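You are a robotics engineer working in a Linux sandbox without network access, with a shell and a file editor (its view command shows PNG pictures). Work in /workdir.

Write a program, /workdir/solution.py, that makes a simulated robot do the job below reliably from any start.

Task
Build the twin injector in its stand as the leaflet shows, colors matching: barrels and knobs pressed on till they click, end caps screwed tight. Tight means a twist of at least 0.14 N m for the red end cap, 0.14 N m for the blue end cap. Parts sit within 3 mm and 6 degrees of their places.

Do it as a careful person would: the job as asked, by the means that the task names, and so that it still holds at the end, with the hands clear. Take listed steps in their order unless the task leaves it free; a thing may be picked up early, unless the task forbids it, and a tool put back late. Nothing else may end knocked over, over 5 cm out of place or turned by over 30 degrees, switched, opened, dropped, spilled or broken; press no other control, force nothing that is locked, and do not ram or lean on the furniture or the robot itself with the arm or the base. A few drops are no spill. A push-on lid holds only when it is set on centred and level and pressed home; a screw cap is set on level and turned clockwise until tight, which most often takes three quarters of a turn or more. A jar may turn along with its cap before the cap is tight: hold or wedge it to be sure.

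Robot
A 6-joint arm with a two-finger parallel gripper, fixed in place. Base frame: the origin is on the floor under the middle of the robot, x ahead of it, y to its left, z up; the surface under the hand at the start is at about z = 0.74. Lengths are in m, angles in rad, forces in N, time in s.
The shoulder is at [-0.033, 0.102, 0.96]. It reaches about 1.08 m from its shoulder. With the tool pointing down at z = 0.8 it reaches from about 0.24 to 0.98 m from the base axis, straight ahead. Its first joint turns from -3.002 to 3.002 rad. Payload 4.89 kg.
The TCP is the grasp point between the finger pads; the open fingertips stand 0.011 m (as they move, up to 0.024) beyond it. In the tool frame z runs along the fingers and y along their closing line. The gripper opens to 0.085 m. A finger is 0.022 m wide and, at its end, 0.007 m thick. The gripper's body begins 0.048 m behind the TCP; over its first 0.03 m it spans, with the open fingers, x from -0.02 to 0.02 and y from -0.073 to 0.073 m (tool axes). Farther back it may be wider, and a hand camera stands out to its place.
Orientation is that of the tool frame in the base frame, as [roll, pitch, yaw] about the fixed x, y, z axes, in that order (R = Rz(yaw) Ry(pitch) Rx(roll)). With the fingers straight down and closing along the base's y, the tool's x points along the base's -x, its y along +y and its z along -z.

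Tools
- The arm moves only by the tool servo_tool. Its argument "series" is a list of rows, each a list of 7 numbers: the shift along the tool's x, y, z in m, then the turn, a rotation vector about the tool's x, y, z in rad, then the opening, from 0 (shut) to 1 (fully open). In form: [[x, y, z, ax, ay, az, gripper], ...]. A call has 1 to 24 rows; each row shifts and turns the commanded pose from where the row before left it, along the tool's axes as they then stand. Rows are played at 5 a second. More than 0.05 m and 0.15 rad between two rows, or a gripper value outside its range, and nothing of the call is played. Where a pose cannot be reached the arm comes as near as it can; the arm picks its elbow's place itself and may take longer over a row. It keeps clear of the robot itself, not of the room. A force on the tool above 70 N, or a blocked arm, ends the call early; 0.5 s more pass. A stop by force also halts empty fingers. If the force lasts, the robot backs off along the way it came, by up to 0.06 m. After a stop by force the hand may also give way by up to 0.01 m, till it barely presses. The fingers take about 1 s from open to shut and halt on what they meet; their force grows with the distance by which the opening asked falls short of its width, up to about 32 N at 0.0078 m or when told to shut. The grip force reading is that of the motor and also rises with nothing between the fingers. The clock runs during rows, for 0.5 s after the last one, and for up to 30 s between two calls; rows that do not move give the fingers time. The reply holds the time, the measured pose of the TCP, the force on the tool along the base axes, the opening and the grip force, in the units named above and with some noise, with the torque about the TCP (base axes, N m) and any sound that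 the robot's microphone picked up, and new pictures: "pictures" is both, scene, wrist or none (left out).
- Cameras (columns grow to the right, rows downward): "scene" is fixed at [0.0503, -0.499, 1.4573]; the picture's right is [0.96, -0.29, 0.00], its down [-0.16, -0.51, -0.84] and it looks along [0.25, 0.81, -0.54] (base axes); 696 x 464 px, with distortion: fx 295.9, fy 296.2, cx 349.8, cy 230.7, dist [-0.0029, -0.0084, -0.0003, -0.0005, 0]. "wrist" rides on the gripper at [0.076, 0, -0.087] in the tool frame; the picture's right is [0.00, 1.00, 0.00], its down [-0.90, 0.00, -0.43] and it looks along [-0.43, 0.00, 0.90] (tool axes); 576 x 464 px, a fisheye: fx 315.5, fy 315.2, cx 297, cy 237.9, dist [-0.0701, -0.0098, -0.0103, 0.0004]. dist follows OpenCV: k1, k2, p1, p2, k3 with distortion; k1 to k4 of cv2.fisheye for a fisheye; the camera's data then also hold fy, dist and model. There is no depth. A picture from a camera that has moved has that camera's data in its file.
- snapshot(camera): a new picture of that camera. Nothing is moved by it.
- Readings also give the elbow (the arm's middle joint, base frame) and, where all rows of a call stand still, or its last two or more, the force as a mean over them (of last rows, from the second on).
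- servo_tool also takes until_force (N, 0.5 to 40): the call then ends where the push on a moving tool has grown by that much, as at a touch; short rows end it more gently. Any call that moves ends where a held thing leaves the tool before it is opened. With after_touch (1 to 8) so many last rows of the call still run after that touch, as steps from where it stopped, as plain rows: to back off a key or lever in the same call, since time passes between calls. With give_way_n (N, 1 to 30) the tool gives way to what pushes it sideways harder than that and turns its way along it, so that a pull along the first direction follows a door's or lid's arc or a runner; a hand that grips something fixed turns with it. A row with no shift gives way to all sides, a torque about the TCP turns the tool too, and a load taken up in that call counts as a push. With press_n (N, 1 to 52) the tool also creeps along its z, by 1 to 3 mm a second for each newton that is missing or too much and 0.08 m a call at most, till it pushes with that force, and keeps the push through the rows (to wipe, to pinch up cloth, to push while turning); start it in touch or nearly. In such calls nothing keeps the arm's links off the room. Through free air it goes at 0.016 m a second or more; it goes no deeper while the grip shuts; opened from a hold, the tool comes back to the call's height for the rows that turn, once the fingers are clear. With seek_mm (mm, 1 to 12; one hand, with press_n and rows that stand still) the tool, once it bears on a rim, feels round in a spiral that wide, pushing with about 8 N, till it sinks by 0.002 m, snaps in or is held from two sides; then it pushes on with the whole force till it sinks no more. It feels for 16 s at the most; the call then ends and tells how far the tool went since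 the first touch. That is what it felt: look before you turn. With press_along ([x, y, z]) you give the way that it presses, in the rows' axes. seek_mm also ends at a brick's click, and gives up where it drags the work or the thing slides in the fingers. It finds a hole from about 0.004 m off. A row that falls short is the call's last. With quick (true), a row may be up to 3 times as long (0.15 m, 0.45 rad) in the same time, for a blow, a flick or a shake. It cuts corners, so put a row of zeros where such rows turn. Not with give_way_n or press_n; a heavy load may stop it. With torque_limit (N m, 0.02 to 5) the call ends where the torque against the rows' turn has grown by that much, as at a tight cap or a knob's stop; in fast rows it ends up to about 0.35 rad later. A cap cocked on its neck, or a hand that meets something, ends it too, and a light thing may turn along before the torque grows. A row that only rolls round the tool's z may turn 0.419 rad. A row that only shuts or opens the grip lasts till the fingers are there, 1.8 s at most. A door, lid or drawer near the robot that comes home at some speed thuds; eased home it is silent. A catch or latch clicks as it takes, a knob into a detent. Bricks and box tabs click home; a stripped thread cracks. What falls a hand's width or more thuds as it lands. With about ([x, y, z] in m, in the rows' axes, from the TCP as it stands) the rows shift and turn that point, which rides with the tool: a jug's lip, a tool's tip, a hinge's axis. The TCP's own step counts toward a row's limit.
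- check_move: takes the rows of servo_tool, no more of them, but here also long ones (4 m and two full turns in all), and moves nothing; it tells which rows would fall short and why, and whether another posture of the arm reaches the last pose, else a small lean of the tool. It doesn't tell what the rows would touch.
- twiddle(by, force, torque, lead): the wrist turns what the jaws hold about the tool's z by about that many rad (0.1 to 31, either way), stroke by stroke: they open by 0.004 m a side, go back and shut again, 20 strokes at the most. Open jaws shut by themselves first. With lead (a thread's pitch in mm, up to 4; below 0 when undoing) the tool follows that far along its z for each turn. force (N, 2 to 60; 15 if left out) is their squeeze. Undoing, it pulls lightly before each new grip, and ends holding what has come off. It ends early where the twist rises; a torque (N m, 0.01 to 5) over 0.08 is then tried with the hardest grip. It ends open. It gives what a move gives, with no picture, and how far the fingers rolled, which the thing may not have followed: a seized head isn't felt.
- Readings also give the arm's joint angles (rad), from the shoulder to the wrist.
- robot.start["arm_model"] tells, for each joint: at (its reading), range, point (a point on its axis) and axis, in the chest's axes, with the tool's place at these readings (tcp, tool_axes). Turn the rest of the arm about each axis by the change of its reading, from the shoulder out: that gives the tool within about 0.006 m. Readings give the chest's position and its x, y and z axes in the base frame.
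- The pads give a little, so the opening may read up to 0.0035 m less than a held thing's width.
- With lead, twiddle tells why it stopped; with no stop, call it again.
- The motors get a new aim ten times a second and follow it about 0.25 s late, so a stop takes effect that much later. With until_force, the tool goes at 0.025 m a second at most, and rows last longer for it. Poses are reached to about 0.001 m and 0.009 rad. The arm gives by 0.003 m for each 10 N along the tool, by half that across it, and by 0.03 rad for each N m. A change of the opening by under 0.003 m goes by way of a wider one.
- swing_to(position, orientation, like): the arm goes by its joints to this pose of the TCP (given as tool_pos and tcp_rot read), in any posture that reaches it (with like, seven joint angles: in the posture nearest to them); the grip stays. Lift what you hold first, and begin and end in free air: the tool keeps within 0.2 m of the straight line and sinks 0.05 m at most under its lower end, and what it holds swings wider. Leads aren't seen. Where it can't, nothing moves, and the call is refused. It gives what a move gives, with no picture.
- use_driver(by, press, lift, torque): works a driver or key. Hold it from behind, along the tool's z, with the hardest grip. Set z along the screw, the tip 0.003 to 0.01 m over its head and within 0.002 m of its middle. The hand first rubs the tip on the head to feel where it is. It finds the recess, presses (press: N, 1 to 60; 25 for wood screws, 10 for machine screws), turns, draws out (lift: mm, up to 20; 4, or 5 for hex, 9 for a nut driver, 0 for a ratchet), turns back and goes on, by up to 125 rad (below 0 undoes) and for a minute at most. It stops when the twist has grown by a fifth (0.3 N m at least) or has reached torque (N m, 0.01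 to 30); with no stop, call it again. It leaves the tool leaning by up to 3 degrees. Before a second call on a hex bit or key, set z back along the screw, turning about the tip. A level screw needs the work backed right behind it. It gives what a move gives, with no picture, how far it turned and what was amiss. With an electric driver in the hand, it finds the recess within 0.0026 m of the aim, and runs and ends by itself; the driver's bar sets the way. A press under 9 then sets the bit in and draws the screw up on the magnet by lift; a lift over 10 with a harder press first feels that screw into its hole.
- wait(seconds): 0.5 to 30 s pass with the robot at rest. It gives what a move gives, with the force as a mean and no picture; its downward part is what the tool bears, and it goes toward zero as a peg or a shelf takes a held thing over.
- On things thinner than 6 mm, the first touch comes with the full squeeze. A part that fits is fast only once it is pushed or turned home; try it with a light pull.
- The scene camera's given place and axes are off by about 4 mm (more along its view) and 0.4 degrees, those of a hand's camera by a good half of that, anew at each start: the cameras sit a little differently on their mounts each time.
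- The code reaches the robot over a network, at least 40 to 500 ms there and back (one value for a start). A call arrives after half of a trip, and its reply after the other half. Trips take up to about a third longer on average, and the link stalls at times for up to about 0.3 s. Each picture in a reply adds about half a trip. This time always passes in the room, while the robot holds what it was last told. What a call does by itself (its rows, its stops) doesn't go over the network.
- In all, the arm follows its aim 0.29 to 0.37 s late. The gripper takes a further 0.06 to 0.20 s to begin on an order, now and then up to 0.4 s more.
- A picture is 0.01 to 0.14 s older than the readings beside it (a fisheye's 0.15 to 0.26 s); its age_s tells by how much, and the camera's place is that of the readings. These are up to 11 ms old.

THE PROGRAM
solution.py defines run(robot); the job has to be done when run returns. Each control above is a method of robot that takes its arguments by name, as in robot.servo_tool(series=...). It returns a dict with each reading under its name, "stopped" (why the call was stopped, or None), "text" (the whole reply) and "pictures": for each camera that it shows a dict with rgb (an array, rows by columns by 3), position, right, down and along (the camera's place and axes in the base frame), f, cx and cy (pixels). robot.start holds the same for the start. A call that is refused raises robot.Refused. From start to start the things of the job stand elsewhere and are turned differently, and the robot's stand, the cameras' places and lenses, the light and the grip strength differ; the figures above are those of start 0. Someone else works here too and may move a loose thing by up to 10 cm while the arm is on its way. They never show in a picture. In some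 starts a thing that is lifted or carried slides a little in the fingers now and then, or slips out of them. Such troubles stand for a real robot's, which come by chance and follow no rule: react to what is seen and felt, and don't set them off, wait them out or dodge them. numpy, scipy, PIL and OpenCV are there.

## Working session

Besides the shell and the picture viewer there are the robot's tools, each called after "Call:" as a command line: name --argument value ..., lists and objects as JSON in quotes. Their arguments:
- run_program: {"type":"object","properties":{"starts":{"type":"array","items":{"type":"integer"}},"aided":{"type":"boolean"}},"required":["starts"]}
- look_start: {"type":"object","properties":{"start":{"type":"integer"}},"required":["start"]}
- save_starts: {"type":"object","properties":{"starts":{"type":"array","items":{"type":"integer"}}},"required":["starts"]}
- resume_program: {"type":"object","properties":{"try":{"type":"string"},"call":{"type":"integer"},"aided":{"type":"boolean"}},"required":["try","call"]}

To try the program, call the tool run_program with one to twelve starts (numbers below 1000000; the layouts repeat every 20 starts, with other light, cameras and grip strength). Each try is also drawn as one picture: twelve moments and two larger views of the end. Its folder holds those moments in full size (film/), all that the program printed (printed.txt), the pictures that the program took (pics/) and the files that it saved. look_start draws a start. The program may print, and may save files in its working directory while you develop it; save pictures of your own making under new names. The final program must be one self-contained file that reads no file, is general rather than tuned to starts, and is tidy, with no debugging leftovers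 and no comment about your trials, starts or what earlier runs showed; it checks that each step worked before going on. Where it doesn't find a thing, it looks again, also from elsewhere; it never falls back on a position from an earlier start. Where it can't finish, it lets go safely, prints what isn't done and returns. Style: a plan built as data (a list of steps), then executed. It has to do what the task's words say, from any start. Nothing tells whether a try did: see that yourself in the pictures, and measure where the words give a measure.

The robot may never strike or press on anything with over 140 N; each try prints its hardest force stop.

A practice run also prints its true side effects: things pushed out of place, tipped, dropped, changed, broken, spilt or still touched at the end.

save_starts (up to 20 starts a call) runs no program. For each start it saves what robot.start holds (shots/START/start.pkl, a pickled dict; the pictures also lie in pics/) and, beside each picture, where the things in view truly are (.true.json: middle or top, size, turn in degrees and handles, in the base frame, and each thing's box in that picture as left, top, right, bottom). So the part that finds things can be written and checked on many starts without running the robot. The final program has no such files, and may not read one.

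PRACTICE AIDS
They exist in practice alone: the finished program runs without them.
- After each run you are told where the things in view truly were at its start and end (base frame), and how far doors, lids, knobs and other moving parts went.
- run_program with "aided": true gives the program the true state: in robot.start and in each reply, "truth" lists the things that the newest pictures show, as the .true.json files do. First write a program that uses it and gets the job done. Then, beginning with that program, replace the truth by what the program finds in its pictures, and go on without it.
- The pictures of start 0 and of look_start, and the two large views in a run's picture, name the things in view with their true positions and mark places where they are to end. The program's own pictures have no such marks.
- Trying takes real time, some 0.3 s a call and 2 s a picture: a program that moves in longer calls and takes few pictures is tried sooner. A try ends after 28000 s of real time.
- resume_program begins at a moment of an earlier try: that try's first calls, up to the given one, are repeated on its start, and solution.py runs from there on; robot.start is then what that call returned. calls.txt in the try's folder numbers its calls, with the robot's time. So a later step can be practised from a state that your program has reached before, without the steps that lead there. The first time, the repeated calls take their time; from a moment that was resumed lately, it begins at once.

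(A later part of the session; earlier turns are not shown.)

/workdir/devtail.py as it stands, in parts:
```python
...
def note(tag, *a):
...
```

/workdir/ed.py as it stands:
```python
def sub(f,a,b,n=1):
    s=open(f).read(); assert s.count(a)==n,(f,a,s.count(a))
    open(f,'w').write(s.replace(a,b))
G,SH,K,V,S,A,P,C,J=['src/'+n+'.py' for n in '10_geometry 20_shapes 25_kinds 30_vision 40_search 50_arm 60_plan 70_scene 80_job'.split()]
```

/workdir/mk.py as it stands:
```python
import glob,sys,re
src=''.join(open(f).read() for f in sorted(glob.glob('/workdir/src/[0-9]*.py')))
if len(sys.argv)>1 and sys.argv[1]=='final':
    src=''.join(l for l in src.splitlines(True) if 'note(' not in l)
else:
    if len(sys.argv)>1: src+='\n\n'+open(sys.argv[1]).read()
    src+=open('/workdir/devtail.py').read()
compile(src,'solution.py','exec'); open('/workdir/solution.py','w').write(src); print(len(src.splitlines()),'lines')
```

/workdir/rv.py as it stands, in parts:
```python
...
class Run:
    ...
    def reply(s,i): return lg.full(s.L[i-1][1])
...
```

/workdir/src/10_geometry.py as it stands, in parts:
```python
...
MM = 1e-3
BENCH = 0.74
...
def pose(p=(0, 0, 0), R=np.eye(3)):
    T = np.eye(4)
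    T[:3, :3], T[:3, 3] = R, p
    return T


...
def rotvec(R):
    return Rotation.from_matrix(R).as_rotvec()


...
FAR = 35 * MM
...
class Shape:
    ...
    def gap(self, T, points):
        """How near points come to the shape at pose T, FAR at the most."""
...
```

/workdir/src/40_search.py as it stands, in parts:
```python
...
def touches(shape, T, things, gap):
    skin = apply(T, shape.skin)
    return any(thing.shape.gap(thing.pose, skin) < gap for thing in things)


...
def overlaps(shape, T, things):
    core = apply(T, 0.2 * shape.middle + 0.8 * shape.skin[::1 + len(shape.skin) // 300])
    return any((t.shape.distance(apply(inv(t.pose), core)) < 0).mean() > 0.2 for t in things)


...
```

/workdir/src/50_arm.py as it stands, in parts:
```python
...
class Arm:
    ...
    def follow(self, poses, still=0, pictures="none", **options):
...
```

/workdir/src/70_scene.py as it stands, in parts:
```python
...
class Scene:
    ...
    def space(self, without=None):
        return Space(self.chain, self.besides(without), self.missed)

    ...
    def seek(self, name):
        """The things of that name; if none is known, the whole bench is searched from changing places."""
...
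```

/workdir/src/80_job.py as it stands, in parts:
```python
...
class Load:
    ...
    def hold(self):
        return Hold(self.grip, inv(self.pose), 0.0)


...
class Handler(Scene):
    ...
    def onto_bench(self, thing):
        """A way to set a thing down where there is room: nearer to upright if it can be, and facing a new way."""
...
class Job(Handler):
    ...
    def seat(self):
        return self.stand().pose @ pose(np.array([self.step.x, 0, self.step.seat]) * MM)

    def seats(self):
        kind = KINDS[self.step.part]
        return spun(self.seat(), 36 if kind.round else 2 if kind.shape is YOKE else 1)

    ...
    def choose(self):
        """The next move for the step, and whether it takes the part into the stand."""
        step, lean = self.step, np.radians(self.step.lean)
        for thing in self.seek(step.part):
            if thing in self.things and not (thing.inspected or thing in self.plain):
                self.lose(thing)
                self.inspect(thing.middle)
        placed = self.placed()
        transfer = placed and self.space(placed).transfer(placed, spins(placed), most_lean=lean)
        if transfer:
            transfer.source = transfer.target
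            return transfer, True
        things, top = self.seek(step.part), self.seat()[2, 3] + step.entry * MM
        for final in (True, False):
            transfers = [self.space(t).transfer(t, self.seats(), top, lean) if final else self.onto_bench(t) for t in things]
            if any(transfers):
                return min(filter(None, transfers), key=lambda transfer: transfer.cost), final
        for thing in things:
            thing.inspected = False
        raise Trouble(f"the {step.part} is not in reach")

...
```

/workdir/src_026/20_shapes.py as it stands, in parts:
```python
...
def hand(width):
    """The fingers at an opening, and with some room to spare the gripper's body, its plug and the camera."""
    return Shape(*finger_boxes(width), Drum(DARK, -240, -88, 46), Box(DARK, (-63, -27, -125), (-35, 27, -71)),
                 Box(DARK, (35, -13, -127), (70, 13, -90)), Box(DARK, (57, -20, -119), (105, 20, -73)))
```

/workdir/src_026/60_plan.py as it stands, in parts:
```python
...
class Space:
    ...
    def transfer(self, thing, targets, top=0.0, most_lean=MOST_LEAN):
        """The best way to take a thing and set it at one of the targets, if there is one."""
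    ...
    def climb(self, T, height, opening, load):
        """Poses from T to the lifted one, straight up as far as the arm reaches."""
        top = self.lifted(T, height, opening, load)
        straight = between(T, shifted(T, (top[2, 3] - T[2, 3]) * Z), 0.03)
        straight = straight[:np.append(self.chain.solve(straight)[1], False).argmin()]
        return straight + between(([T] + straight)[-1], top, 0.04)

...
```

```bash
cd /workdir && cat src/30_vision.py
```

```text
# ---------------------------------------------------------------- pictures

GAMMA = 2.2


def soft(x, lo, hi):
    """0 at lo, rising evenly to 1 at hi."""
    return np.clip((x - lo) / (hi - lo), 0, 1)


def chroma(rgb):
    logs = np.log(rgb.astype(np.float32) + 8)
    return logs[..., 0] - logs[..., 1], logs[..., 2] - logs[..., 1], logs[..., 1]


def sample(image, uv, mode=cv2.INTER_LINEAR):
    """The image's values at pixel places (zero outside it)."""
    flat = np.asarray(uv, np.float32).reshape(-1, 2)
    padded = np.pad(flat, ((0, -len(flat) % 1024), (0, 0))).reshape(-1, 1024, 2)
    values = cv2.remap(image, padded, None, mode)
    return values.reshape(-1, *image.shape[2:])[:len(flat)].reshape(*uv.shape[:-1], *image.shape[2:])


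@dataclass
class Optics:
    """What is learnt about the hand camera: its mount's error and the bench's color in it."""
    mount: np.ndarray = field(default_factory=lambda: np.zeros(6))
    wood: np.ndarray = field(default_factory=lambda: np.array([0.27, -0.43]))

    def learn_color(self, replies):
        a, b, light = chroma(np.stack([r["pictures"]["wrist"]["rgb"][:280:4, ::4] for r in replies]))
        woody = (a > 0.08) & (a < 0.6) & (b < -0.2) & (b > -0.9) & (light > 4.0)
        if woody.sum() > 500:
            self.wood = np.array([np.median(a[woody]), np.median(b[woody])])


def tool_pose(reply):
    return pose(reply["tool_pos"], Rotation.from_euler("xyz", reply["tcp_rot"]).as_matrix())


class View:
    """One picture of the hand camera."""

    def __init__(self, reply, optics):
        picture = reply["pictures"]["wrist"]
        self.tool, self.width, self.rgb = tool_pose(reply), reply["width"], picture["rgb"]
        axes = np.stack([picture["right"], picture["down"], picture["along"]], 1)
        self.given = pose(picture["position"], Rotation.from_matrix(axes).as_matrix())
        self.focal, self.centre = np.array([picture["f"], picture["fy"]]), np.array([picture["cx"], picture["cy"]])
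        self.lens = np.r_[picture["dist"][:4][::-1], 1.0]
        self.light = (self.rgb.astype(np.float32) / 255) ** GAMMA
        self.mount(optics.mount)
        self.classify(optics.wood)
        self.clear = self.unhidden()

    def mount(self, error):
        T = self.given @ pose(error[:3], rot(error[3:6]))
        self.eye, self.axes = T[:3, 3], T[:3, :3]

    def classify(self, wood):
        """self.odds[row, column, color]: how well a pixel fits each color."""
        a, b, light = chroma(cv2.GaussianBlur(self.rgb.astype(np.float32), (0, 0), 0.6))
        a, b = a - wood[0], b - wood[1]
        woody = soft(np.abs(a - 0.03), 0.26, 0.16) * soft(b, 0.25, 0.15) * soft(b, -0.4, -0.25)
        lit = (woody > 0.9) & (light > 3.9)
        light = light - (np.median(light[lit]) if lit.sum() > 3000 else 4.95)
        blue = soft(b - a, 0.9, 1.25)
        red = soft(a + 0.6 * b, 0.25, 0.5) * soft(a, 0.05, 0.25)
        neutral = soft(b - a, 0.25, 0.5) * (1 - blue) * soft(a, 0.05, -0.08)
        odds = np.ones(a.shape + (ELSE + 1,), np.float32)
        odds[..., RED], odds[..., BLUE], odds[..., WOOD] = red, blue, woody * soft(light, -1.3, -0.8)
        odds[..., GOLD] = soft(b + 0.8 * a, -0.17, -0.33)
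        odds[..., PINE] = woody * soft(a + b, 0.0, -0.07)
        odds[..., DARK] = neutral * soft(light, -0.1, -0.5)
        odds[..., STEEL] = neutral * soft(light, -0.85, -0.45)
        odds[..., HOLE] = soft(light, -0.2, -0.8)
        self.odds = odds.astype(np.float16)

    def unhidden(self):
        """The pixels inside the lens's circle that the fingers leave free."""
        mask = np.zeros(self.rgb.shape[:2], np.uint8)
        cv2.circle(mask, tuple(int(c) for c in self.centre), int(self.focal[0] * 0.93), 1, -1)
        return self.masked(mask, finger_boxes(self.width), self.tool, 5)

    def masked(self, mask, solids, T, size):
        for solid in solids:
            uv = self.project(apply(T, solid.skin(10 * MM)))
            uv = uv[np.abs(uv - self.centre).max(1) < 600]
            if len(uv) > 2:
                cv2.fillConvexPoly(mask, cv2.convexHull(np.round(uv).astype(np.int32)), 0)
        return cv2.erode(mask, np.ones((size, size), np.uint8), borderValue=0)

    def past(self, load):
        """The same view without the pixels that a held part covers."""
        view = copy.copy(self)
        if load:
            view.clear = self.masked(self.clear.copy(), load.shape.solids, self.tool @ load.pose, 9)
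        return view

    def project(self, points):
        q = (points - self.eye) @ self.axes
        radius = np.hypot(q[..., 0], q[..., 1]) + 1e-12
        angle = np.arctan2(radius, q[..., 2])
        bent = np.where(angle < 1.3, angle * np.polyval(self.lens, angle * angle), 9.0)
        return q[..., :2] * (bent / radius)[..., None] * self.focal + self.centre

    def rays(self, uv):
        m = (uv - self.centre) / self.focal
        bent = np.linalg.norm(m, axis=-1) + 1e-12
        angle = bent
        for _ in range(8):
            angle = bent / np.polyval(self.lens, np.minimum(angle * angle, 1.7))
        return np.concatenate([m * (np.sin(angle) / bent)[..., None], np.cos(angle)[..., None]], -1) @ self.axes.T

    def on_level(self, uv, z):
        rays = self.rays(uv)
        return self.eye + rays * ((z - self.eye[2]) / rays[..., 2])[..., None]

    def sees(self, points):
        return sample(self.clear, self.project(points), cv2.INTER_NEAREST) > 0

    def odds_at(self, uv):
        column = np.clip(np.round(uv[..., 0]).astype(int), 0, self.odds.shape[1] - 1)
        row = np.clip(np.round(uv[..., 1]).astype(int), 0, self.odds.shape[0] - 1)
        return self.odds[row, column].astype(np.float32)


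# ---------------------------------------------------------------- the camera's mount, from the bench's grain

def grain_matches(views, centre):
    """Rows (view, view, pixel, pixel) for spots of the bench's grain that two views show."""
    ticks = np.arange(-0.36, 0.36, MM)
    plane = np.stack(np.meshgrid(centre[0] + ticks, centre[1] + ticks, [BENCH]), -1)[:, :, 0]
    flats = []
    for view in views:
        uv = view.project(plane).astype(np.float32)
        bare = (view.odds[..., WOOD] > 0.8).astype(np.uint8) * view.clear
        bare = cv2.remap(bare, uv, None, cv2.INTER_NEAREST) * (unit(view.eye - plane)[..., 2] > 0.62)
        tone = np.log(cv2.remap(view.rgb[..., 1].astype(np.float32), uv, None, cv2.INTER_CUBIC).clip(0) + 8)
        tone = cv2.GaussianBlur(tone, (0, 0), 1.0) - cv2.GaussianBlur(tone, (0, 0), 4.0)
        flats.append((np.clip(128 + 1500 * tone, 0, 255).astype(np.uint8),
                      cv2.erode(bare.astype(np.uint8), np.ones((29, 29), np.uint8), borderValue=0)))
    rows = []
    for i, j in itertools.combinations(range(len(views)), 2):
        (first, bare_first), (second, bare_second) = flats[i], flats[j]
        both = bare_first & bare_second
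        spots = cv2.goodFeaturesToTrack(first, 80, 0.03, 16, mask=both, blockSize=13) if both.sum() > 2000 else None
        if spots is None:
            continue
        found, ok, _ = cv2.calcOpticalFlowPyrLK(first, second, spots, None, winSize=(23, 23), maxLevel=2)
        for a, b in zip(spots[ok > 0], found[ok > 0]):
            if np.linalg.norm(a - b) < 12:
                patches = [cv2.getRectSubPix(image, (23, 23), tuple(map(float, p))).ravel()
                           for image, p in ((first, a), (second, b))]
                if np.corrcoef(*patches)[0, 1] > 0.75:
                    rows.append([i, j, *views[i].project(plane[0, 0] + np.r_[a, 0] * MM),
                                 *views[j].project(plane[0, 0] + np.r_[b, 0] * MM)])
    return np.array(rows).reshape(-1, 6)


def calibrate(views, centre):
    """The mount's error that makes the views agree on the grain of the bench."""
    rows = grain_matches(views, centre)

    def misses(x):
        points, pixels = np.zeros((len(rows), 3)), np.zeros((len(rows), 2))
        for k, view in enumerate(views):
            view.mount(x[:6] * MM)
            points[rows[:, 0] == k] = view.on_level(rows[rows[:, 0] == k, 2:4], BENCH + x[6] * MM)
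        for k, view in enumerate(views):
            pixels[rows[:, 1] == k] = view.project(points[rows[:, 1] == k])
        return np.r_[(pixels - rows[:, 4:]).ravel(), x * 0.05]

    result = least_squares(misses, np.zeros(7), loss="soft_l1", f_scale=0.3)
    result = least_squares(misses, result.x, loss="cauchy", f_scale=0.4)
    return result.x * MM


# ---------------------------------------------------------------- fitting a shape to edges

@dataclass
class Fit:
    """support: the share of the outline's points that lie on edges; marks: the same for the edges within it."""
    pose: np.ndarray
    support: float = 0.0
    marks: float = 0.0
    count: int = 0

    @property
    def merit(self):
        return (0.6 * self.support + 0.4 * self.marks) * soft(self.count, 10, 50)


def shown(colors, T):
    """The colors of a part at T. Chrome mirrors the bench while it stands, and looks like steel when it lies."""
    return np.where((colors == CHROME) & (T[2, 2] < 0.95), STEEL, colors)


class Trace:
    """A shape's outline in one view, with the picture's edges across each of its points."""

    def __init__(self, shape, T, view, reach, others):
        local = inv(T)
        eye = apply(local, view.eye)
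        pixel = np.linalg.norm(eye - shape.middle) / view.focal[0]
        points, tangents = shape.edges(eye, max(2.5 * pixel, 1.0 * MM))
        world = apply(T, points)
        uv = view.project(world)
        along = view.project(apply(T, points + 1e-4 * tangents)) - uv
        normal = unit(along)[:, ::-1] * [1, -1]
        distance = np.linalg.norm(points - eye, axis=1)
        sides = [shape.cast(eye, view.rays(uv + s * 0.4 * normal) @ T[:3, :3]) for s in (-1, 1)]
        colors = shown(np.stack([color for _, color in sides], 1), T)
        keep = (colors[:, 0] != colors[:, 1]) & (np.minimum(sides[0][0], sides[1][0]) > distance - 8 * MM)
        keep &= np.linalg.norm(along, axis=1) > 0.2e-4 / pixel
        for s in (-2, 2):
            keep &= sample(view.clear, uv + s * normal, cv2.INTER_NEAREST) > 0
        for other, where in others:
            rays = unit(world - view.eye) @ where[:3, :3]
            keep &= other.cast(apply(inv(where), view.eye), rays)[0] > distance - 2 * MM
        colors[np.isin(colors, (DARK, HOLE)).all(1)] = HOLE
        self.view, self.points, self.normal, self.colors = view, points[keep], normal[keep], colors[keep]
        self.uv = uv[keep]
        self.offsets = np.arange(-reach, reach + 0.1, 0.5)
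        if len(self.points):
            self.search(reach)

    def search(self, reach):
        """self.merit: how much each offset looks like the edge; self.exact: that edge's exact offset."""
        wide = np.arange(-reach - 5, reach + 5.1, 0.5)
        line = self.uv[:, None] + wide[:, None] * self.normal[:, None]
        sideways = self.normal[:, None, ::-1] * [1, -1]
        profile = sum(sample(self.view.light, line + s * sideways, cv2.INTER_CUBIC) for s in (-0.8, 0, 0.8)) / 3
        profile *= 255 / GAMMA * (profile.mean(1, keepdims=True).clip(0) + 0.005) ** (1 / GAMMA - 1)
        slope = np.linalg.norm(ndimage.gaussian_filter1d(profile, 1.3, axis=1, order=1), axis=2) * 2

        def beside(values, pixels):
            return values[:, 10 + round(2 * pixels):][:, :len(self.offsets)]

        before, here, after = (beside(slope, pixels) for pixels in (-0.5, 0, 0.5))
        peak = (here >= before) & (here > after)
        self.exact = self.offsets + peak * 0.25 * (after - before) / np.maximum(2 * here - before - after, 1e-6)
        odds = self.view.odds_at(line)
        match, mirrored = 1.0, 0.6 * (1 - odds[..., [RED, BLUE]].max(-1))
        for side, way in enumerate((-1, 1)):
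            own = odds[np.arange(len(line)), :, self.colors[:, side]]
            alike = np.maximum(own, mirrored * (self.colors[:, side, None] == STEEL))
            plain = (self.colors[:, 1 - side] == ELSE) & (self.colors[:, side] != CHROME)
            inside = np.maximum(beside(alike, 2 * way), 0.8 * plain[:, None] * beside(own, 5 * way))
            match = match * inside * (1 - 0.7 * plain[:, None] * beside(own, -2 * way))
        free = beside(sample(self.view.clear, line, cv2.INTER_NEAREST), 0)
        self.merit = peak * free * match * here / (here + 12) * soft(here, 2, 5)

    def jacobian(self, T, pivot):
        """Pixels across the outline for each shift and each turn about the pivot."""
        world = apply(T, self.points)
        pull = np.stack([((self.view.project(world + 1e-5 * e) - self.uv) * self.normal).sum(1) / 1e-5
                         for e in np.eye(3)], 1)
        return np.hstack([pull, np.cross(world - pivot, pull)])


def fit(shape, T, views, sigma, others=(), reaches=(10, 5, 3), pivot=None, axes=np.eye(3)):
    """The pose near T at which the shape's outline lies on the views' edges.

    sigma: how far T may be off, in shifts along the axes and turns about them at the pivot (a point of the shape).
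    """
    pivot = shape.middle if pivot is None else pivot
    frame = np.kron(np.eye(2), axes) * sigma
    total = np.zeros(6)
    for reach in reaches:
        traces = [t for t in (Trace(shape, T, view, reach, others) for view in views) if len(t.points)]
        if not traces:
            return Fit(T)
        about = apply(T, pivot)
        J = np.concatenate([t.jacobian(T, about) for t in traces]) @ frame
        merit, exact = np.concatenate([t.merit for t in traces]), np.concatenate([t.exact for t in traces])
        rows, step = np.arange(len(J)), np.zeros(6)
        for spread in np.geomspace(reach, max(0.5, reach / 5), 8):
            liking = merit / (1 + ((exact - (J @ step)[:, None]) / spread) ** 2) ** 2
            best = liking.argmax(1)
            weight = liking[rows, best]
            step = np.linalg.solve(J.T @ (J * weight[:, None]) + np.eye(6), J.T @ (weight * exact[rows, best]) - total)
        total += step
        move = frame @ step
        T = shifted(turned(T, move[3:], about), move[:3])
    met = (np.abs(exact[rows, best] - J @ step) < 1.0) * soft(merit[rows, best], 0.05, 0.3)
    marks = shape.marked & (np.concatenate([t.colors for t in traces]).max(1) < CHROME)
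    return Fit(T, met.mean(), met[marks].mean() if marks.sum() > 8 else met.mean(), len(met))
```

```bash
cd /workdir && cat src/40_search.py; grep -n '.\{121,\}' src/*.py | cut -c1-170; ls src; cat src/0* 2>/dev/null | head
```

```text
# ---------------------------------------------------------------- finding things

CELL, LAYER, LAYERS = 4 * MM, 8 * MM, 20


@dataclass(eq=False)
class Thing:
    kind: Kind
    pose: np.ndarray
    inspected: bool = False

    @property
    def shape(self):
        return self.kind.shape

    @property
    def middle(self):
        return apply(self.pose, self.shape.middle)

    @property
    def skin(self):
        return apply(self.pose, self.shape.skin)


def resting(shape, up):
    """The pose at which a shape lies on z = 0 with that axis up and its middle over the origin."""
    T = pose(R=raising(up))
    return shifted(T, -np.r_[apply(T, shape.middle)[:2], shape.lowest(T)])


@lru_cache(maxsize=None)
def template(kind, up):
    """A resting pose, and the spots round it where each color should (weight over 0) or should not show."""
    T = resting(kind.shape, up)
    corners = apply(T, kind.shape.corners)
    size = np.ptp(corners, axis=0).max()
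    rim, step = 10 * MM + size / 20, max(CELL, size / 45)
    ticks = [np.arange(lo - rim, hi + rim, step) for lo, hi in zip(corners.min(0)[:2], corners.max(0)[:2])]
    heights = np.arange(0.5, min(LAYERS, corners[:, 2].max() / LAYER + 0.8)) * LAYER
    spots = np.stack(np.meshgrid(*ticks, heights), -1).reshape(-1, 3)
    local = apply(inv(T), spots)
    near = kind.shape.distance(local) < 1.5 * rim
    spots, local = spots[near], local[near]
    rays = [-Z @ T[:3, :3]] + [-tipped(28, toward(a)) @ T[:3, :3] for a in np.arange(6) * np.pi / 3]
    seen = np.stack([kind.shape.cast(local - ray, np.tile(ray, (len(local), 1)))[1] for ray in rays], 1)
    seen = shown(np.where(seen == ELSE, WOOD, seen), T)
    shares = {color: (seen == color).mean(1) for color in range(CHROME)}
    colors = [c for c in shares if (shares[c] > 0.5).sum() > 2 and (c != WOOD or not shares[PINE].any())]
    random, cues = np.random.default_rng(0), []
    for color in colors:
        for sign, chosen in ((1, shares[color] >= 0.7 * shares[color].max()), (-1, shares[color] < 0.1)):
            picks = random.permutation(np.flatnonzero(chosen))[:40]
            cues += [(*spots[i], color, sign / len(picks) / len(colors)) for i in picks]
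    cues = np.array(cues)
    main = max((c for c in colors if c != WOOD), key=lambda c: shares[c].sum())
    strong = spots[shares[main] >= 0.8 * shares[main].max()]
    anchor = strong[np.linalg.norm(strong - strong.mean(0), axis=1).argmin()]
    cues[:, :2] -= anchor[:2]
    return shifted(T, -anchor * [1, 1, 0]), cues, main, int(anchor[2] / LAYER)


class Volume:
    """How well the views agree on each color, cell by cell over the bench."""

    def __init__(self, views, centre, radius):
        ticks = np.arange(-radius, radius, CELL)
        self.grid = np.stack(np.meshgrid(centre[0] + ticks, centre[1] + ticks, [BENCH]), -1)[:, :, 0].astype(np.float32)
        self.bare = self.agreed(views, self.grid)[..., WOOD] > 0.6
        labels, _ = ndimage.label(ndimage.binary_opening(self.bare, iterations=3))
        self.bench = np.zeros(self.bare.shape, np.uint8)
        if labels.any():
            largest = labels == np.bincount(labels[labels > 0]).argmax()
            cv2.fillConvexPoly(self.bench, cv2.convexHull(np.argwhere(largest)[:, ::-1].astype(np.int32)), 1)
        wide = ndimage.binary_dilation(self.bench, iterations=12)
        self.odds = np.zeros((CHROME, LAYERS + 3) + self.bare.shape, np.uint8)
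        for layer in range(LAYERS):
            self.odds[:, layer, wide] = 255 * self.agreed(views, self.grid[wide] + (layer + 0.5) * LAYER * Z).T

    @staticmethod
    def agreed(views, points):
        total, weights = np.zeros(points.shape[:-1] + (CHROME,), np.float32), np.full(points.shape[:-1], 0.3)
        for view in views:
            distance = np.linalg.norm(points - view.eye, axis=-1)
            near = distance < 0.75
            if near.any():
                uv = view.project(points[near])
                weight = sample(view.clear, uv, cv2.INTER_NEAREST) / distance[near] ** 2
                total[near] += view.odds_at(uv)[:, :CHROME] * weight[:, None]
                weights[near] += weight
        return total / weights[..., None]

    def room(self):
        """Spots in the wide bare stretches of the bench, and how far each is from its edge."""
        wide = ndimage.distance_transform_edt(self.bare) * CELL > 0.05
        labels, _ = ndimage.label(wide)
        areas = np.bincount(labels[wide])
        spots = self.grid[::4, ::4][(areas[labels] > 0.1 * areas.max())[::4, ::4]].astype(float)
        edges = ConvexHull(spots[:, :2]).equations
        return spots, 0.05 - (spots[:, :2] @ edges[:, :2].T + edges[:, 2]).max(1)

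    def covered(self, things):
        """The cells under the things."""
        mask = np.zeros(self.bare.shape, np.uint8)
        for thing in things:
            corners = (apply(thing.pose, thing.shape.corners) - self.grid[0, 0])[:, :2] / CELL
            cv2.fillConvexPoly(mask, cv2.convexHull(np.round(corners).astype(np.int32)), 1)
        return mask > 0

    def proposals(self, kind, up, cells, height, most=8):
        """The best scores and poses for a thing that rests so high over these cells."""
        T, cues, main, layer = template(kind, tuple(up))
        floor, stride = round(height / LAYER), 1 + int(np.ptp(cues[:, :2]) / 0.12)
        rows, columns = np.nonzero((cells & (self.odds[main, layer + floor] > 90))[::stride, ::stride])
        rows, columns = rows * stride, columns * stride
        yaws = np.zeros(1) if kind.round and abs(up[2]) == 1 else np.radians(np.arange(0, 360, 8))
        scores = np.zeros((len(rows), len(yaws)))
        for k, yaw in enumerate(yaws):
            dx, dy = np.round(cues[:, :3] @ rot(yaw * Z)[:2].T / CELL).astype(int).T
            start = np.ravel_multi_index((cues[:, 3].astype(int), (cues[:, 2] / LAYER).astype(int) + floor, 0, 0),
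                                         self.odds.shape)
            index = (start + dy * self.bare.shape[1] + dx) + (rows * self.bare.shape[1] + columns)[:, None]
            scores[:, k] = self.odds.take(index, mode="clip") @ cues[:, 4].astype(np.float32) / 255
        found = []
        while len(found) < most and scores.max(initial=0) > 0.15:
            i, k = np.unravel_index(scores.argmax(), scores.shape)
            place = self.grid[rows[i], columns[i]] + height * Z
            found.append((scores[i, k], pose(place, rot(yaws[k] * Z)) @ T))
            scores[np.ix_(np.hypot(rows - rows[i], columns - columns[i]) < 5 * stride,
                          np.abs(wrap(yaws - yaws[k])) < 1.0)] = 0
        return found


FLOORS = {"board": 22 * MM, "stand": 11.7 * MM}
LEVEL = np.array([6 * MM, 6 * MM, 0, 0, 0, 0.1])
ANYHOW = np.array([4 * MM, 4 * MM, 3 * MM, 0.06, 0.06, 0.06])


def views_of(shape, T, views, most=5):
    """The nearest views that show some of the shape."""
    corners = apply(T, shape.corners)
    showing = [view for view in views if view.sees(corners).mean() > 0.3]
    return sorted(showing, key=lambda view: np.linalg.norm(view.eye - corners.mean(0)))[:most]


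def blockers(things, T):
    return [(t.shape, t.pose) for t in things if np.linalg.norm(t.middle - T[:3, 3]) < 0.3]


def touches(shape, T, things, gap):
    skin = apply(T, shape.skin)
    return any(thing.shape.gap(thing.pose, skin) < gap for thing in things)


def borne(kind, T, things):
    """Whether a thing could stay at T: by itself on the bench, or on other things."""
    height, up = kind.shape.lowest(T) - BENCH, T[2, :3]
    own = np.array([np.hypot(up[0], up[1]), 0, up[2]]) if kind.round else up
    by_itself = height < 3 * MM and max(own @ stable for stable in kind.stable) > np.cos(0.1)
    return height > -3 * MM and (by_itself or touches(kind.shape, T, things, 4 * MM))


def locate(kind, T, views, things):
    """A fit near T: at that height and slant, unless the views show it otherwise."""
    views, others = views_of(kind.shape, T, views), blockers(things, T)
    if kind.shape is LEAFLET:
        return fit(kind.shape, T, views, 3 * LEVEL, others, (30, 20, 10, 5, 3))
    flat = fit(kind.shape, T, views, LEVEL, others)
    if len(views) < 2 or not kind.grips:
        return flat
    if not borne(kind, flat.pose, []):
        free = fit(kind.shape, flat.pose, views, 2 * ANYHOW, others, (14, 10, 5, 3))
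    else:
        free = fit(kind.shape, flat.pose, views, ANYHOW, others)
    differs = kind.shape.apart(free.pose, flat.pose) > 3 * MM and free.support > flat.support + 0.08
    return free if borne(kind, free.pose, things) and (differs or not borne(kind, flat.pose, things)) else flat


def overlaps(shape, T, things):
    core = apply(T, 0.2 * shape.middle + 0.8 * shape.skin[::1 + len(shape.skin) // 300])
    return any((t.shape.distance(apply(inv(t.pose), core)) < 0).mean() > 0.2 for t in things)


def guesses_for(kind, volume, known):
    """Scores and poses for a thing on the bench, on or in the board, on the stand, or propped on something."""
    bench = (volume.bench > 0) & ~volume.covered([t for t in known if t.kind.name in ("leaflet", "board")])
    guesses = []
    for up in kind.stable:
        floors = [(bench, 0.0)]
        for thing in known if kind.grips else []:
            if thing.kind.name in FLOORS:
                sunk = kind.stub * (thing.shape is BOARD and up[2] == 1)
                floors += [(volume.covered([thing]), FLOORS[thing.kind.name] - depth * MM) for depth in {0, sunk}]
        guesses += [(score + (0.2 if up[2] == 1 else 0), T)
                    for cells, height in floors for score, T in volume.proposals(kind, up, cells, height)]
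    near = ndimage.binary_dilation(volume.covered(known), iterations=25) & (volume.bench > 0)
    guesses += [(score, T) for up in kind.leans for score, T in volume.proposals(kind, up, near, 0.0)
                if touches(kind.shape, T, known, 15 * MM)]
    return guesses


def search(kind, wanted, volume, views, known, hints=()):
    """Up to so many things of a kind that the views show besides the known ones. hints: poses to try as well."""
    guesses = sorted(guesses_for(kind, volume, known) + [(0.5, T) for T in hints], key=lambda guess: -guess[0])
    tried, found = [], {}
    for score, T in guesses:
        sure = [thing for thing, (first, merit) in found.items() if first + merit > 1.2]
        settled = [thing for thing in sure if found[thing][0] > score + 0.3]
        if len(settled) >= wanted or len(tried) >= 20 + 10 * wanted:
            break
        if overlaps(kind.shape, T, known + settled) or len(sure) >= wanted and not touches(kind.shape, T, sure, FAR / 2):
            continue
        result = locate(kind, T, views, known)
        note(kind, score, result)
        merit = result.merit * (1 if not kind.grips or borne(kind, result.pose, known) else 0.7)
        tried.append((score, merit, Thing(kind, result.pose)))
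        found = {}
        for first, merit, thing in sorted(tried, key=lambda t: -0.5 * t[0] - t[1] - 0.1 * (slant(t[2].pose) < 0.1)):
            if merit > max(0.35, 0.85 - first) and not overlaps(kind.shape, thing.pose, [*known, *found]):
                found[thing] = first, merit
    return list(found)[:wanted]


def way_up(thing, views, known):
    """The best of all the ways for a small round thing to lie where it is."""
    kind, poses = thing.kind, [thing.pose]
    floor = np.r_[thing.middle[:2], kind.shape.lowest(thing.pose)]
    for up in kind.stable:
        yaws = [0] if abs(up[2]) == 1 else np.radians(np.arange(0, 360, 30))
        poses += [pose(floor, rot(yaw * Z)) @ resting(kind.shape, up) for yaw in yaws]
    fits = [locate(kind, T, views, known) for T in poses]
    for f in sorted(fits, key=lambda f: -f.merit)[:4]: note(kind, 0, f)
    return max(fits, key=lambda f: f.merit + 0.08 * (slant(f.pose) < 0.1)).pose
src/40_search.py:212:        if overlaps(kind.shape, T, known + settled) or len(sure) >= wanted and not touches(kind.shape, T, sure, FAR / 2):
src/50_arm.py:74:            error = np.hstack([targets[:, :3, 3] - T[:, :3, 3], rotvec(targets[:, :3, :3] @ T[:, :3, :3].swapaxes(1, 2))])
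src/60_plan.py:78:    return next((back for back in (0, 0.02, 0.04) if hand(opening).gap(hold.tool @ pose(-back * Z), passing) > least), 0.06)
src/80_job.py:205:        arm.follow(self.space().climb(arm.aim, max(near + [BENCH + 0.05]) + 0.025, round(arm.reply["width"], 3), self.load))
src/80_job.py:328:            transfers = [self.space(t).transfer(t, self.seats(), top, lean) if final else self.onto_bench(t) for t in things]
10_geometry.py
20_shapes.py
25_kinds.py
30_vision.py
40_search.py
50_arm.py
60_plan.py
70_scene.py
80_job.py
```

```bash
cd /workdir && export OMP_NUM_THREADS=1 OPENBLAS_NUM_THREADS=1 && python3 - <<'EOF'
from ed import *
sub(S,'''        if overlaps(kind.shape, T, known + settled) or len(sure) >= wanted and not touches(kind.shape, T, sure, FAR / 2):
            continue
''','''        needless = len(sure) >= wanted and not touches(kind.shape, T, sure, FAR / 2)
        if needless or overlaps(kind.shape, T, known + settled):
            continue
''')
sub(A,'''            error = np.hstack([targets[:, :3, 3] - T[:, :3, 3], rotvec(targets[:, :3, :3] @ T[:, :3, :3].swapaxes(1, 2))])
''','''            error = np.hstack([(targets - T)[:, :3, 3], rotvec(targets[:, :3, :3] @ T[:, :3, :3].swapaxes(1, 2))])
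''')
sub(P,'''    return next((back for back in (0, 0.02, 0.04) if hand(opening).gap(hold.tool @ pose(-back * Z), passing) > least), 0.06)
''','''    enough = (back for back in (0, 0.02, 0.04) if hand(opening).gap(hold.tool @ pose(-back * Z), passing) > least)
    return next(enough, 0.06)
''')
sub(J,'''        arm.follow(self.space().climb(arm.aim, max(near + [BENCH + 0.05]) + 0.025, round(arm.reply["width"], 3), self.load))
''','''        height = max(near + [BENCH + 0.05]) + 0.025
        arm.follow(self.space().climb(arm.aim, height, round(arm.reply["width"], 3), self.load))
''')
sub(J,'''        things, top = self.seek(step.part), self.seat()[2, 3] + step.entry * MM
        for final in (True, False):
            transfers = [self.space(t).transfer(t, self.seats(), top, lean) if final else self.onto_bench(t) for t in things]
''','''        things, seats, top = self.seek(step.part), self.seats(), self.seat()[2, 3] + step.entry * MM
        for final in (True, False):
            transfers = [self.space(t).transfer(t, seats, top, lean) if final else self.onto_bench(t) for t in things]
''')
sub(S,"    for f in sorted(fits, key=lambda f: -f.merit)[:4]: note(kind, 0, f)\n","")
EOF
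grep -n '.\{121,\}' src/*.py | cut -c1-170; python3 mk.py; python3 -m pyflakes --version; python3 t_off.py 18 19 | cut -c1-400
```

```text
2091 lines
18 12s bock[b11 v97 n26 z19 1.1s] rrel[b11 v100 n9 z7 0.3s] brel[b10 v100 n15 z7 0.4s] pger[b9 v100 n14 z7 0.5s] pger[b9 v99 n11 z7 0.5s] rcap[b10 v100 n11 z7 1.0s] bcap[b10 v100 n22 z27 1.1s] yoke[b9 v97 n13 z7 0.3s] knob[b9 v100 n18 z19 0.6s] knob[b9 v93 n15 z19 0.5s]
19 8s bock[b11 v97 n24 z13 0.5s] rrel[b13 v100 n15 z7 0.3s] brel[b10 v99 n8 z7 0.3s] pger[b9 v100 n11 z7 0.4s] pger[b9 v100 n11 z7 0.4s] rcap[b10 v100 n15 z7 0.6s] bcap[b10 v100 n12 z7 0.6s] yoke[b9 v97 n11 z7 0.3s] knob[b9 v95 n14 z19 0.6s] knob[b9 v100 n12 z7 0.6s]
python3.13: No module named pyflakes
```

Call:
run_program --starts '[58,59,60,61,62,63,64,65,66,67]'

```text
start 58: the program ran to its end; ended at 812 s after 344 calls; force stops 0; side effects: none; picture: runs/028_start58/film.png
truly, at the start (base frame, m): injector stand middle [0.766, 0.224, 0.766], turned -128.0 degrees; blending block middle [0.46, 0.326, 0.764], turned -126.0 degrees; plunger middle [0.699, 0.001, 0.817], turned 87.0 degrees; plunger middle [0.596, 0.267, 0.817], turned -12.0 degrees; gold yoke middle [0.788, -0.037, 0.746], turned 25.0 degrees; red barrel middle [0.646, 0.32, 0.799], turned 24.0 degrees; red end cap middle [0.895, 0.058, 0.749], turned -59.0 degrees; push-on knob middle [0.64, 0.157, 0.752], turned 74.0 degrees; blue barrel middle [0.504, 0.224, 0.799], turned 123.0 degrees; blue end cap middle [0.586, 0.423, 0.749], turned -114.0 degrees; push-on knob middle [0.62, 0.076, 0.752], turned -70.0 degrees
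truly, at the end (base frame, m): injector stand middle [0.766, 0.224, 0.766], turned -128.0 degrees; blending block middle [0.766, 0.224, 0.784], turned -129.0 degrees; plunger middle [0.788, 0.252, 0.891], turned 86.0 degrees; plunger middle [0.743, 0.196, 0.892], turned -52.0 degrees; gold yoke middle [0.766, 0.223, 0.955], turned 52.0 degrees; red barrel middle [0.788, 0.252, 0.853], turned 2.0 degrees; red end cap middle [0.788, 0.252, 0.91], turned -57.0 degrees; push-on knob middle [0.743, 0.196, 0.973], turned 115.0 degrees; blue barrel middle [0.743, 0.196, 0.854], turned 103.0 degrees; blue end cap middle [0.743, 0.196, 0.91], turned -173.0 degrees; push-on knob middle [0.788, 0.251, 0.973], turned -8.0 degrees; leaflet middle [0.942, 0.477, 0.873], turned -40.0 degrees
0 troubles, 0 drops; The injector is built. calls 344 cpu 118 grip 27.4

start 59: the program ran to its end; ended at 766 s after 331 calls; force stops 0; side effects: none; picture: runs/028_start59/film.png
truly, at the start (base frame, m): injector stand middle [0.714, 0.096, 0.766], turned 20.0 degrees; blending block middle [0.549, 0.165, 0.764], turned -96.0 degrees; plunger middle [0.627, -0.028, 0.817], turned -6.0 degrees; plunger middle [0.887, 0.038, 0.817], turned -123.0 degrees; gold yoke middle [0.81, -0.052, 0.746], turned -178.0 degrees; red barrel middle [0.585, 0.534, 0.799], turned 135.0 degrees; red end cap middle [0.892, -0.271, 0.749], turned -117.0 degrees; push-on knob middle [0.567, 0.049, 0.752], turned -176.0 degrees; blue barrel middle [0.641, 0.256, 0.799], turned 130.0 degrees; blue end cap middle [0.949, -0.004, 0.749], turned 7.0 degrees; push-on knob middle [0.742, -0.124, 0.752], turned -64.0 degrees
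truly, at the end (base frame, m): injector stand middle [0.714, 0.096, 0.766], turned 20.0 degrees; blending block middle [0.715, 0.096, 0.784], turned 20.0 degrees; plunger middle [0.748, 0.108, 0.892], turned -7.0 degrees; plunger middle [0.681, 0.084, 0.891], turned -142.0 degrees; gold yoke middle [0.714, 0.095, 0.955], turned -161.0 degrees; red barrel middle [0.681, 0.084, 0.853], turned 65.0 degrees; red end cap middle [0.681, 0.084, 0.91], turned -117.0 degrees; push-on knob middle [0.681, 0.084, 0.973], turned -146.0 degrees; blue barrel middle [0.748, 0.108, 0.854], turned 99.0 degrees; blue end cap middle [0.748, 0.108, 0.91], turned -4.0 degrees; push-on knob middle [0.747, 0.107, 0.973], turned -25.0 degrees; leaflet middle [0.931, 0.276, 0.873], turned -39.0 degrees
0 troubles, 0 drops; The injector is built. calls 331 cpu 116 grip 24.3

start 60: the program ran to its end; ended at 899 s after 326 calls; force stops 0; side effects: none; picture: runs/028_start60/film.png
truly, at the start (base frame, m): injector stand middle [0.618, 0.187, 0.766], turned 142.0 degrees; blending block middle [0.241, 0.337, 0.765], turned -171.0 degrees; plunger middle [0.846, 0.159, 0.817], turned 102.0 degrees; plunger middle [0.908, 0.054, 0.817], turned 169.0 degrees; gold yoke middle [0.703, 0.027, 0.746], turned 141.0 degrees; red barrel middle [0.608, 0.45, 0.799], turned -167.0 degrees; red end cap middle [0.453, 0.122, 0.749], turned 127.0 degrees; push-on knob middle [0.57, 0.03, 0.752], turned 2.0 degrees; blue barrel middle [0.511, 0.294, 0.799], turned 113.0 degrees; blue end cap middle [0.735, 0.29, 0.749], turned -102.0 degrees; push-on knob middle [0.871, -0.004, 0.752], turned -118.0 degrees
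truly, at the end (base frame, m): injector stand middle [0.618, 0.187, 0.766], turned 141.0 degrees; blending block middle [0.618, 0.187, 0.784], turned 141.0 degrees; plunger middle [0.59, 0.21, 0.891], turned 163.0 degrees; gold yoke middle [0.618, 0.187, 0.955], turned 142.0 degrees; red barrel middle [0.646, 0.165, 0.853], turned 140.0 degrees; red end cap middle [0.646, 0.165, 0.91], turned 107.0 degrees; push-on knob middle [0.59, 0.21, 0.973], turned -27.0 degrees; blue barrel middle [0.59, 0.21, 0.854], turned 60.0 degrees; blue end cap middle [0.59, 0.21, 0.91], turned -128.0 degrees; push-on knob middle [0.646, 0.165, 0.973], turned -145.0 degrees; leaflet middle [0.836, 0.44, 0.873], turned -47.0 degrees; barrel board middle [0.352, 0.377, 0.751], turned -50.0 degrees
0 troubles, 0 drops; The injector is built. calls 326 cpu 146 grip 20.6

start 61: the program ran to its end; ended at 780 s after 325 calls; force stops 0; side effects: none; picture: runs/028_start61/film.png
truly, at the start (base frame, m): injector stand middle [0.627, 0.111, 0.766], turned -180.0 degrees; blending block middle [0.295, 0.288, 0.765], turned -138.0 degrees; plunger middle [0.751, -0.16, 0.817], turned -161.0 degrees; plunger middle [0.618, 0.376, 0.817], turned -146.0 degrees; gold yoke middle [0.898, 0.029, 0.746], turned -9.0 degrees; red barrel middle [0.729, 0.281, 0.799], turned 27.0 degrees; red end cap middle [0.615, -0.089, 0.749], turned 170.0 degrees; push-on knob middle [0.762, -0.027, 0.752], turned 37.0 degrees; blue barrel middle [0.554, 0.443, 0.799], turned -101.0 degrees; blue end cap middle [0.781, -0.224, 0.749], turned 45.0 degrees; push-on knob middle [0.868, -0.142, 0.752], turned -174.0 degrees; barrel board middle [0.386, 0.362, 0.751], turned -47.0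 degrees
truly, at the end (base frame, m): injector stand middle [0.627, 0.111, 0.766], turned -180.0 degrees; blending block middle [0.627, 0.111, 0.784], turned -180.0 degrees; plunger middle [0.591, 0.11, 0.892], turned -168.0 degrees; plunger middle [0.663, 0.111, 0.892], turned 165.0 degrees; gold yoke middle [0.627, 0.11, 0.955], turned 1.0 degrees; red barrel middle [0.663, 0.111, 0.854], turned -12.0 degrees; red end cap middle [0.663, 0.111, 0.91], turned 159.0 degrees; push-on knob middle [0.591, 0.11, 0.973], turned 46.0 degrees; blue barrel middle [0.591, 0.111, 0.854], turned -158.0 degrees; blue end cap middle [0.591, 0.11, 0.91], turned 49.0 degrees; push-on knob middle [0.663, 0.111, 0.973], turned -153.0 degrees; barrel board middle [0.386, 0.362, 0.751], turned -47.0 degrees; leaflet middle [0.818, 0.44, 0.873], turned -44.0 degrees
0 troubles, 0 drops; The injector is built. calls 325 cpu 125 grip 34.4

start 62: the program ran to its end; ended at 1050 s after 346 calls; force stops 0; side effects: none; picture: runs/028_start62/film.png
truly, at the start (base frame, m): injector stand middle [0.755, 0.086, 0.766], turned -49.0 degrees; blending block middle [0.695, 0.257, 0.764], turned -46.0 degrees; plunger middle [0.912, 0.168, 0.817], turned 108.0 degrees; plunger middle [0.954, 0.008, 0.817], turned 162.0 degrees; gold yoke middle [0.625, 0.067, 0.746], turned 133.0 degrees; red barrel middle [0.853, 0.209, 0.799], turned -107.0 degrees; red end cap middle [0.922, -0.083, 0.749], turned -141.0 degrees; push-on knob middle [0.814, -0.087, 0.752], turned 98.0 degrees; blue barrel middle [0.455, 0.162, 0.799], turned -81.0 degrees; blue end cap middle [1.044, -0.185, 0.749], turned -31.0 degrees; push-on knob middle [0.977, 0.193, 0.752], turned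 53.0 degrees; barrel board middle [0.502, 0.318, 0.751], turned -45.0 degrees
truly, at the end (base frame, m): injector stand middle [0.755, 0.086, 0.766], turned -49.0 degrees; blending block middle [0.755, 0.086, 0.784], turned -49.0 degrees; plunger middle [0.732, 0.112, 0.891], turned 81.0 degrees; plunger middle [0.78, 0.058, 0.892], turned 132.0 degrees; gold yoke middle [0.756, 0.085, 0.955], turned 131.0 degrees; red barrel middle [0.732, 0.113, 0.853], turned -144.0 degrees; red end cap middle [0.732, 0.113, 0.91], turned -158.0 degrees; push-on knob middle [0.732, 0.112, 0.973], turned 69.0 degrees; blue barrel middle [0.779, 0.058, 0.854], turned -128.0 degrees; blue end cap middle [0.779, 0.058, 0.91], turned -60.0 degrees; push-on knob middle [0.78, 0.058, 0.973], turned -75.0 degrees
0 troubles, 0 drops; The injector is built. calls 346 cpu 223 grip 30.6

start 63: the program ran to its end; ended at 1057 s after 394 calls; force stops 0; side effects: none; picture: runs/028_start63/film.png
truly, at the start (base frame, m): injector stand middle [0.599, 0.222, 0.766], turned -130.0 degrees; blending block middle [0.431, 0.584, 0.765], turned 78.0 degrees; plunger middle [0.638, 0.062, 0.817], turned -62.0 degrees; plunger middle [0.721, -0.152, 0.817], turned -18.0 degrees; gold yoke middle [0.777, -0.042, 0.746], turned 82.0 degrees; red barrel middle [0.732, 0.084, 0.799], turned -108.0 degrees; red end cap middle [0.525, 0.046, 0.749], turned 145.0 degrees; push-on knob middle [0.887, -0.161, 0.752], turned -12.0 degrees; blue barrel middle [0.486, 0.292, 0.799], turned 46.0 degrees; blue end cap middle [0.874, 0.087, 0.749], turned -20.0 degrees; push-on knob middle [0.849, 0.024, 0.752], turned -144.0 degrees; barrel board middle [0.411, 0.418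, 0.751], turned -46.0 degrees; leaflet middle [0.837, 0.404, 0.873], turned -52.0 degrees
truly, at the end (base frame, m): injector stand middle [0.599, 0.222, 0.766], turned -130.0 degrees; blending block middle [0.6, 0.223, 0.784], turned -131.0 degrees; gold yoke middle [0.599, 0.223, 0.955], turned -130.0 degrees; red end cap middle [0.623, 0.25, 0.91], turned 138.0 degrees; push-on knob middle [0.623, 0.25, 0.973], turned 57.0 degrees; blue barrel middle [0.576, 0.195, 0.853], turned 16.0 degrees; blue end cap middle [0.576, 0.195, 0.91], turned -69.0 degrees; push-on knob middle [0.576, 0.196, 0.973], turned -85.0 degrees; leaflet middle [0.839, 0.405, 0.873], turned -52.0 degrees; barrel board middle [0.411, 0.418, 0.751], turned -46.0 degrees
2 troubles, 0 drops; The injector is built. calls 394 cpu 266 grip 36.6

start 64: the program ran to its end; ended at 943 s after 352 calls; force stops 0; side effects: none; picture: runs/028_start64/film.png
truly, at the start (base frame, m): injector stand middle [0.658, 0.195, 0.766], turned -52.0 degrees; blending block middle [0.592, 0.367, 0.762], turned 122.0 degrees; plunger middle [0.653, 0.345, 0.817], turned 35.0 degrees; plunger middle [0.741, 0.287, 0.817], turned 175.0 degrees; gold yoke middle [0.872, 0.209, 0.746], turned -72.0 degrees; red barrel middle [0.752, 0.074, 0.799], turned -168.0 degrees; red end cap middle [0.52, 0.143, 0.749], turned -32.0 degrees; push-on knob middle [1.047, -0.05, 0.752], turned 26.0 degrees; blue barrel middle [0.515, 0.578, 0.799], turned 113.0 degrees; blue end cap middle [0.673, -0.01, 0.749], turned -64.0 degrees; push-on knob middle [0.882, 0.075, 0.752], turned 26.0 degrees; barrel board middle [0.455, 0.318, 0.751], turned -55.0 degrees
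truly, at the end (base frame, m): injector stand middle [0.658, 0.195, 0.766], turned -52.0 degrees; blending block middle [0.658, 0.195, 0.784], turned -52.0 degrees; plunger middle [0.637, 0.224, 0.892], turned -10.0 degrees; plunger middle [0.681, 0.167, 0.892], turned 136.0 degrees; gold yoke middle [0.66, 0.196, 0.955], turned -52.0 degrees; red barrel middle [0.637, 0.224, 0.854], turned 167.0 degrees; red end cap middle [0.637, 0.224, 0.91], turned -45.0 degrees; push-on knob middle [0.682, 0.167, 0.973], turned -15.0 degrees; blue barrel middle [0.681, 0.167, 0.854], turned 22.0 degrees; blue end cap middle [0.681, 0.167, 0.91], turned -69.0 degrees; push-on knob middle [0.637, 0.225, 0.973], turned -27.0 degrees; leaflet middle [0.911, 0.396, 0.873], turned -42.0 degrees; barrel board middle [0.455, 0.318, 0.751], turned -55.0 degrees
0 troubles, 0 drops; The injector is built. calls 352 cpu 182 grip 24.6

start 65: the program ran to its end; ended at 879 s after 346 calls; force stops 0; side effects: none; picture: runs/028_start65/film.png
truly, at the start (base frame, m): injector stand middle [0.551, 0.054, 0.766], turned 145.0 degrees; blending block middle [0.489, 0.391, 0.764], turned -27.0 degrees; plunger middle [0.761, 0.107, 0.817], turned -52.0 degrees; plunger middle [0.694, -0.218, 0.817], turned 42.0 degrees; gold yoke middle [0.827, -0.098, 0.746], turned -105.0 degrees; red barrel middle [0.631, 0.138, 0.799], turned 156.0 degrees; red end cap middle [0.728, 0.018, 0.749], turned -101.0 degrees; push-on knob middle [1.002, 0.053, 0.752], turned -96.0 degrees; blue barrel middle [0.693, 0.174, 0.799], turned 51.0 degrees; blue end cap middle [0.603, -0.125, 0.749], turned -137.0 degrees; push-on knob middle [0.681, 0.09, 0.752], turned -38.0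 degrees; barrel board middle [0.396, 0.283, 0.751], turned -45.0 degrees
truly, at the end (base frame, m): injector stand middle [0.551, 0.054, 0.766], turned 145.0 degrees; blending block middle [0.551, 0.054, 0.784], turned 145.0 degrees; plunger middle [0.521, 0.075, 0.892], turned -84.0 degrees; plunger middle [0.58, 0.033, 0.892], turned 27.0 degrees; gold yoke middle [0.551, 0.054, 0.955], turned -35.0 degrees; red barrel middle [0.58, 0.033, 0.854], turned 110.0 degrees; red end cap middle [0.58, 0.033, 0.91], turned -137.0 degrees; push-on knob middle [0.58, 0.033, 0.973], turned -131.0 degrees; blue barrel middle [0.522, 0.075, 0.853], turned 17.0 degrees; blue end cap middle [0.521, 0.075, 0.91], turned -141.0 degrees; push-on knob middle [0.521, 0.075, 0.973], turned -81.0 degrees; barrel board middle [0.396, 0.283, 0.751], turned -45.0 degrees; leaflet middle [0.809, 0.341, 0.873], turned -44.0 degrees
1 troubles, 0 drops; The injector is built. calls 346 cpu 198 grip 42.5

start 66: the program ran to its end; ended at 793 s after 325 calls; force stops 0; side effects: none; picture: runs/028_start66/film.png
truly, at the start (base frame, m): injector stand middle [0.868, 0.026, 0.766], turned -125.0 degrees; blending block middle [0.755, 0.136, 0.764], turned -131.0 degrees; plunger middle [0.662, -0.079, 0.817], turned -62.0 degrees; plunger middle [0.699, -0.14, 0.817], turned -22.0 degrees; gold yoke middle [0.586, -0.192, 0.746], turned 117.0 degrees; red barrel middle [0.796, 0.232, 0.799], turned -50.0 degrees; red end cap middle [0.63, -0.007, 0.749], turned 101.0 degrees; push-on knob middle [0.73, -0.019, 0.752], turned 148.0 degrees; blue barrel middle [0.839, 0.303, 0.799], turned 63.0 degrees; blue end cap middle [0.778, -0.214, 0.749], turned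 1.0 degrees; push-on knob middle [0.898, -0.12, 0.752], turned -81.0 degrees; seal grease tin middle [0.735, -0.622, 0.767], turned -140.0 degrees
truly, at the end (base frame, m): injector stand middle [0.868, 0.026, 0.766], turned -125.0 degrees; blending block middle [0.868, 0.026, 0.784], turned -125.0 degrees; plunger middle [0.888, 0.055, 0.892], turned -76.0 degrees; plunger middle [0.847, -0.004, 0.892], turned -47.0 degrees; gold yoke middle [0.867, 0.026, 0.955], turned -125.0 degrees; red barrel middle [0.889, 0.055, 0.854], turned -104.0 degrees; red end cap middle [0.889, 0.055, 0.91], turned 77.0 degrees; push-on knob middle [0.847, -0.004, 0.973], turned -147.0 degrees; blue barrel middle [0.847, -0.004, 0.854], turned 47.0 degrees; blue end cap middle [0.847, -0.004, 0.91], turned -4.0 degrees; push-on knob middle [0.888, 0.055, 0.973], turned -6.0 degrees; leaflet middle [1.0, -0.248, 0.873], turned -135.0 degrees; barrel board middle [0.99, 0.24, 0.751], turned -135.0 degrees
0 troubles, 0 drops; The injector is built. calls 325 cpu 142 grip 36.5

start 67: the program ran to its end; ended at 884 s after 339 calls; force stops 0; side effects: none; picture: runs/028_start67/film.png
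truly, at the start (base frame, m): injector stand middle [0.604, 0.392, 0.766], turned -141.0 degrees; blending block middle [0.361, 0.46, 0.766], turned -45.0 degrees; plunger middle [0.673, 0.144, 0.817], turned -8.0 degrees; plunger middle [0.824, -0.091, 0.817], turned -161.0 degrees; gold yoke middle [0.898, -0.013, 0.746], turned 42.0 degrees; red barrel middle [0.302, 0.677, 0.759], turned -132.0 degrees; red end cap middle [0.804, 0.308, 0.749], turned 21.0 degrees; push-on knob middle [0.623, 0.228, 0.752], turned 91.0 degrees; blue barrel middle [0.271, 0.412, 0.799], turned -146.0 degrees; blue end cap middle [0.767, 0.113, 0.749], turned 24.0 degrees; push-on knob middle [0.836, 0.24, 0.752], turned 99.0 degrees; barrel board middle [0.396, 0.495, 0.751], turned -45.0 degrees
truly, at the end (base frame, m): injector stand middle [0.604, 0.392, 0.766], turned -141.0 degrees; blending block middle [0.604, 0.392, 0.784], turned -141.0 degrees; plunger middle [0.632, 0.415, 0.891], turned -12.0 degrees; plunger middle [0.576, 0.369, 0.892], turned -141.0 degrees; gold yoke middle [0.605, 0.392, 0.955], turned 40.0 degrees; red barrel middle [0.632, 0.415, 0.853], turned 130.0 degrees; red end cap middle [0.632, 0.415, 0.91], turned 31.0 degrees; push-on knob middle [0.632, 0.415, 0.973], turned 120.0 degrees; blue barrel middle [0.576, 0.37, 0.854], turned 163.0 degrees; blue end cap middle [0.576, 0.37, 0.91], turned 26.0 degrees; push-on knob middle [0.577, 0.369, 0.973], turned 128.0 degrees; barrel board middle [0.396, 0.495, 0.751], turned -45.0 degrees; leaflet middle [0.788, 0.594, 0.873], turned -49.0 degrees
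0 troubles, 0 drops; The injector is built. calls 339 cpu 142 grip 22.4
```

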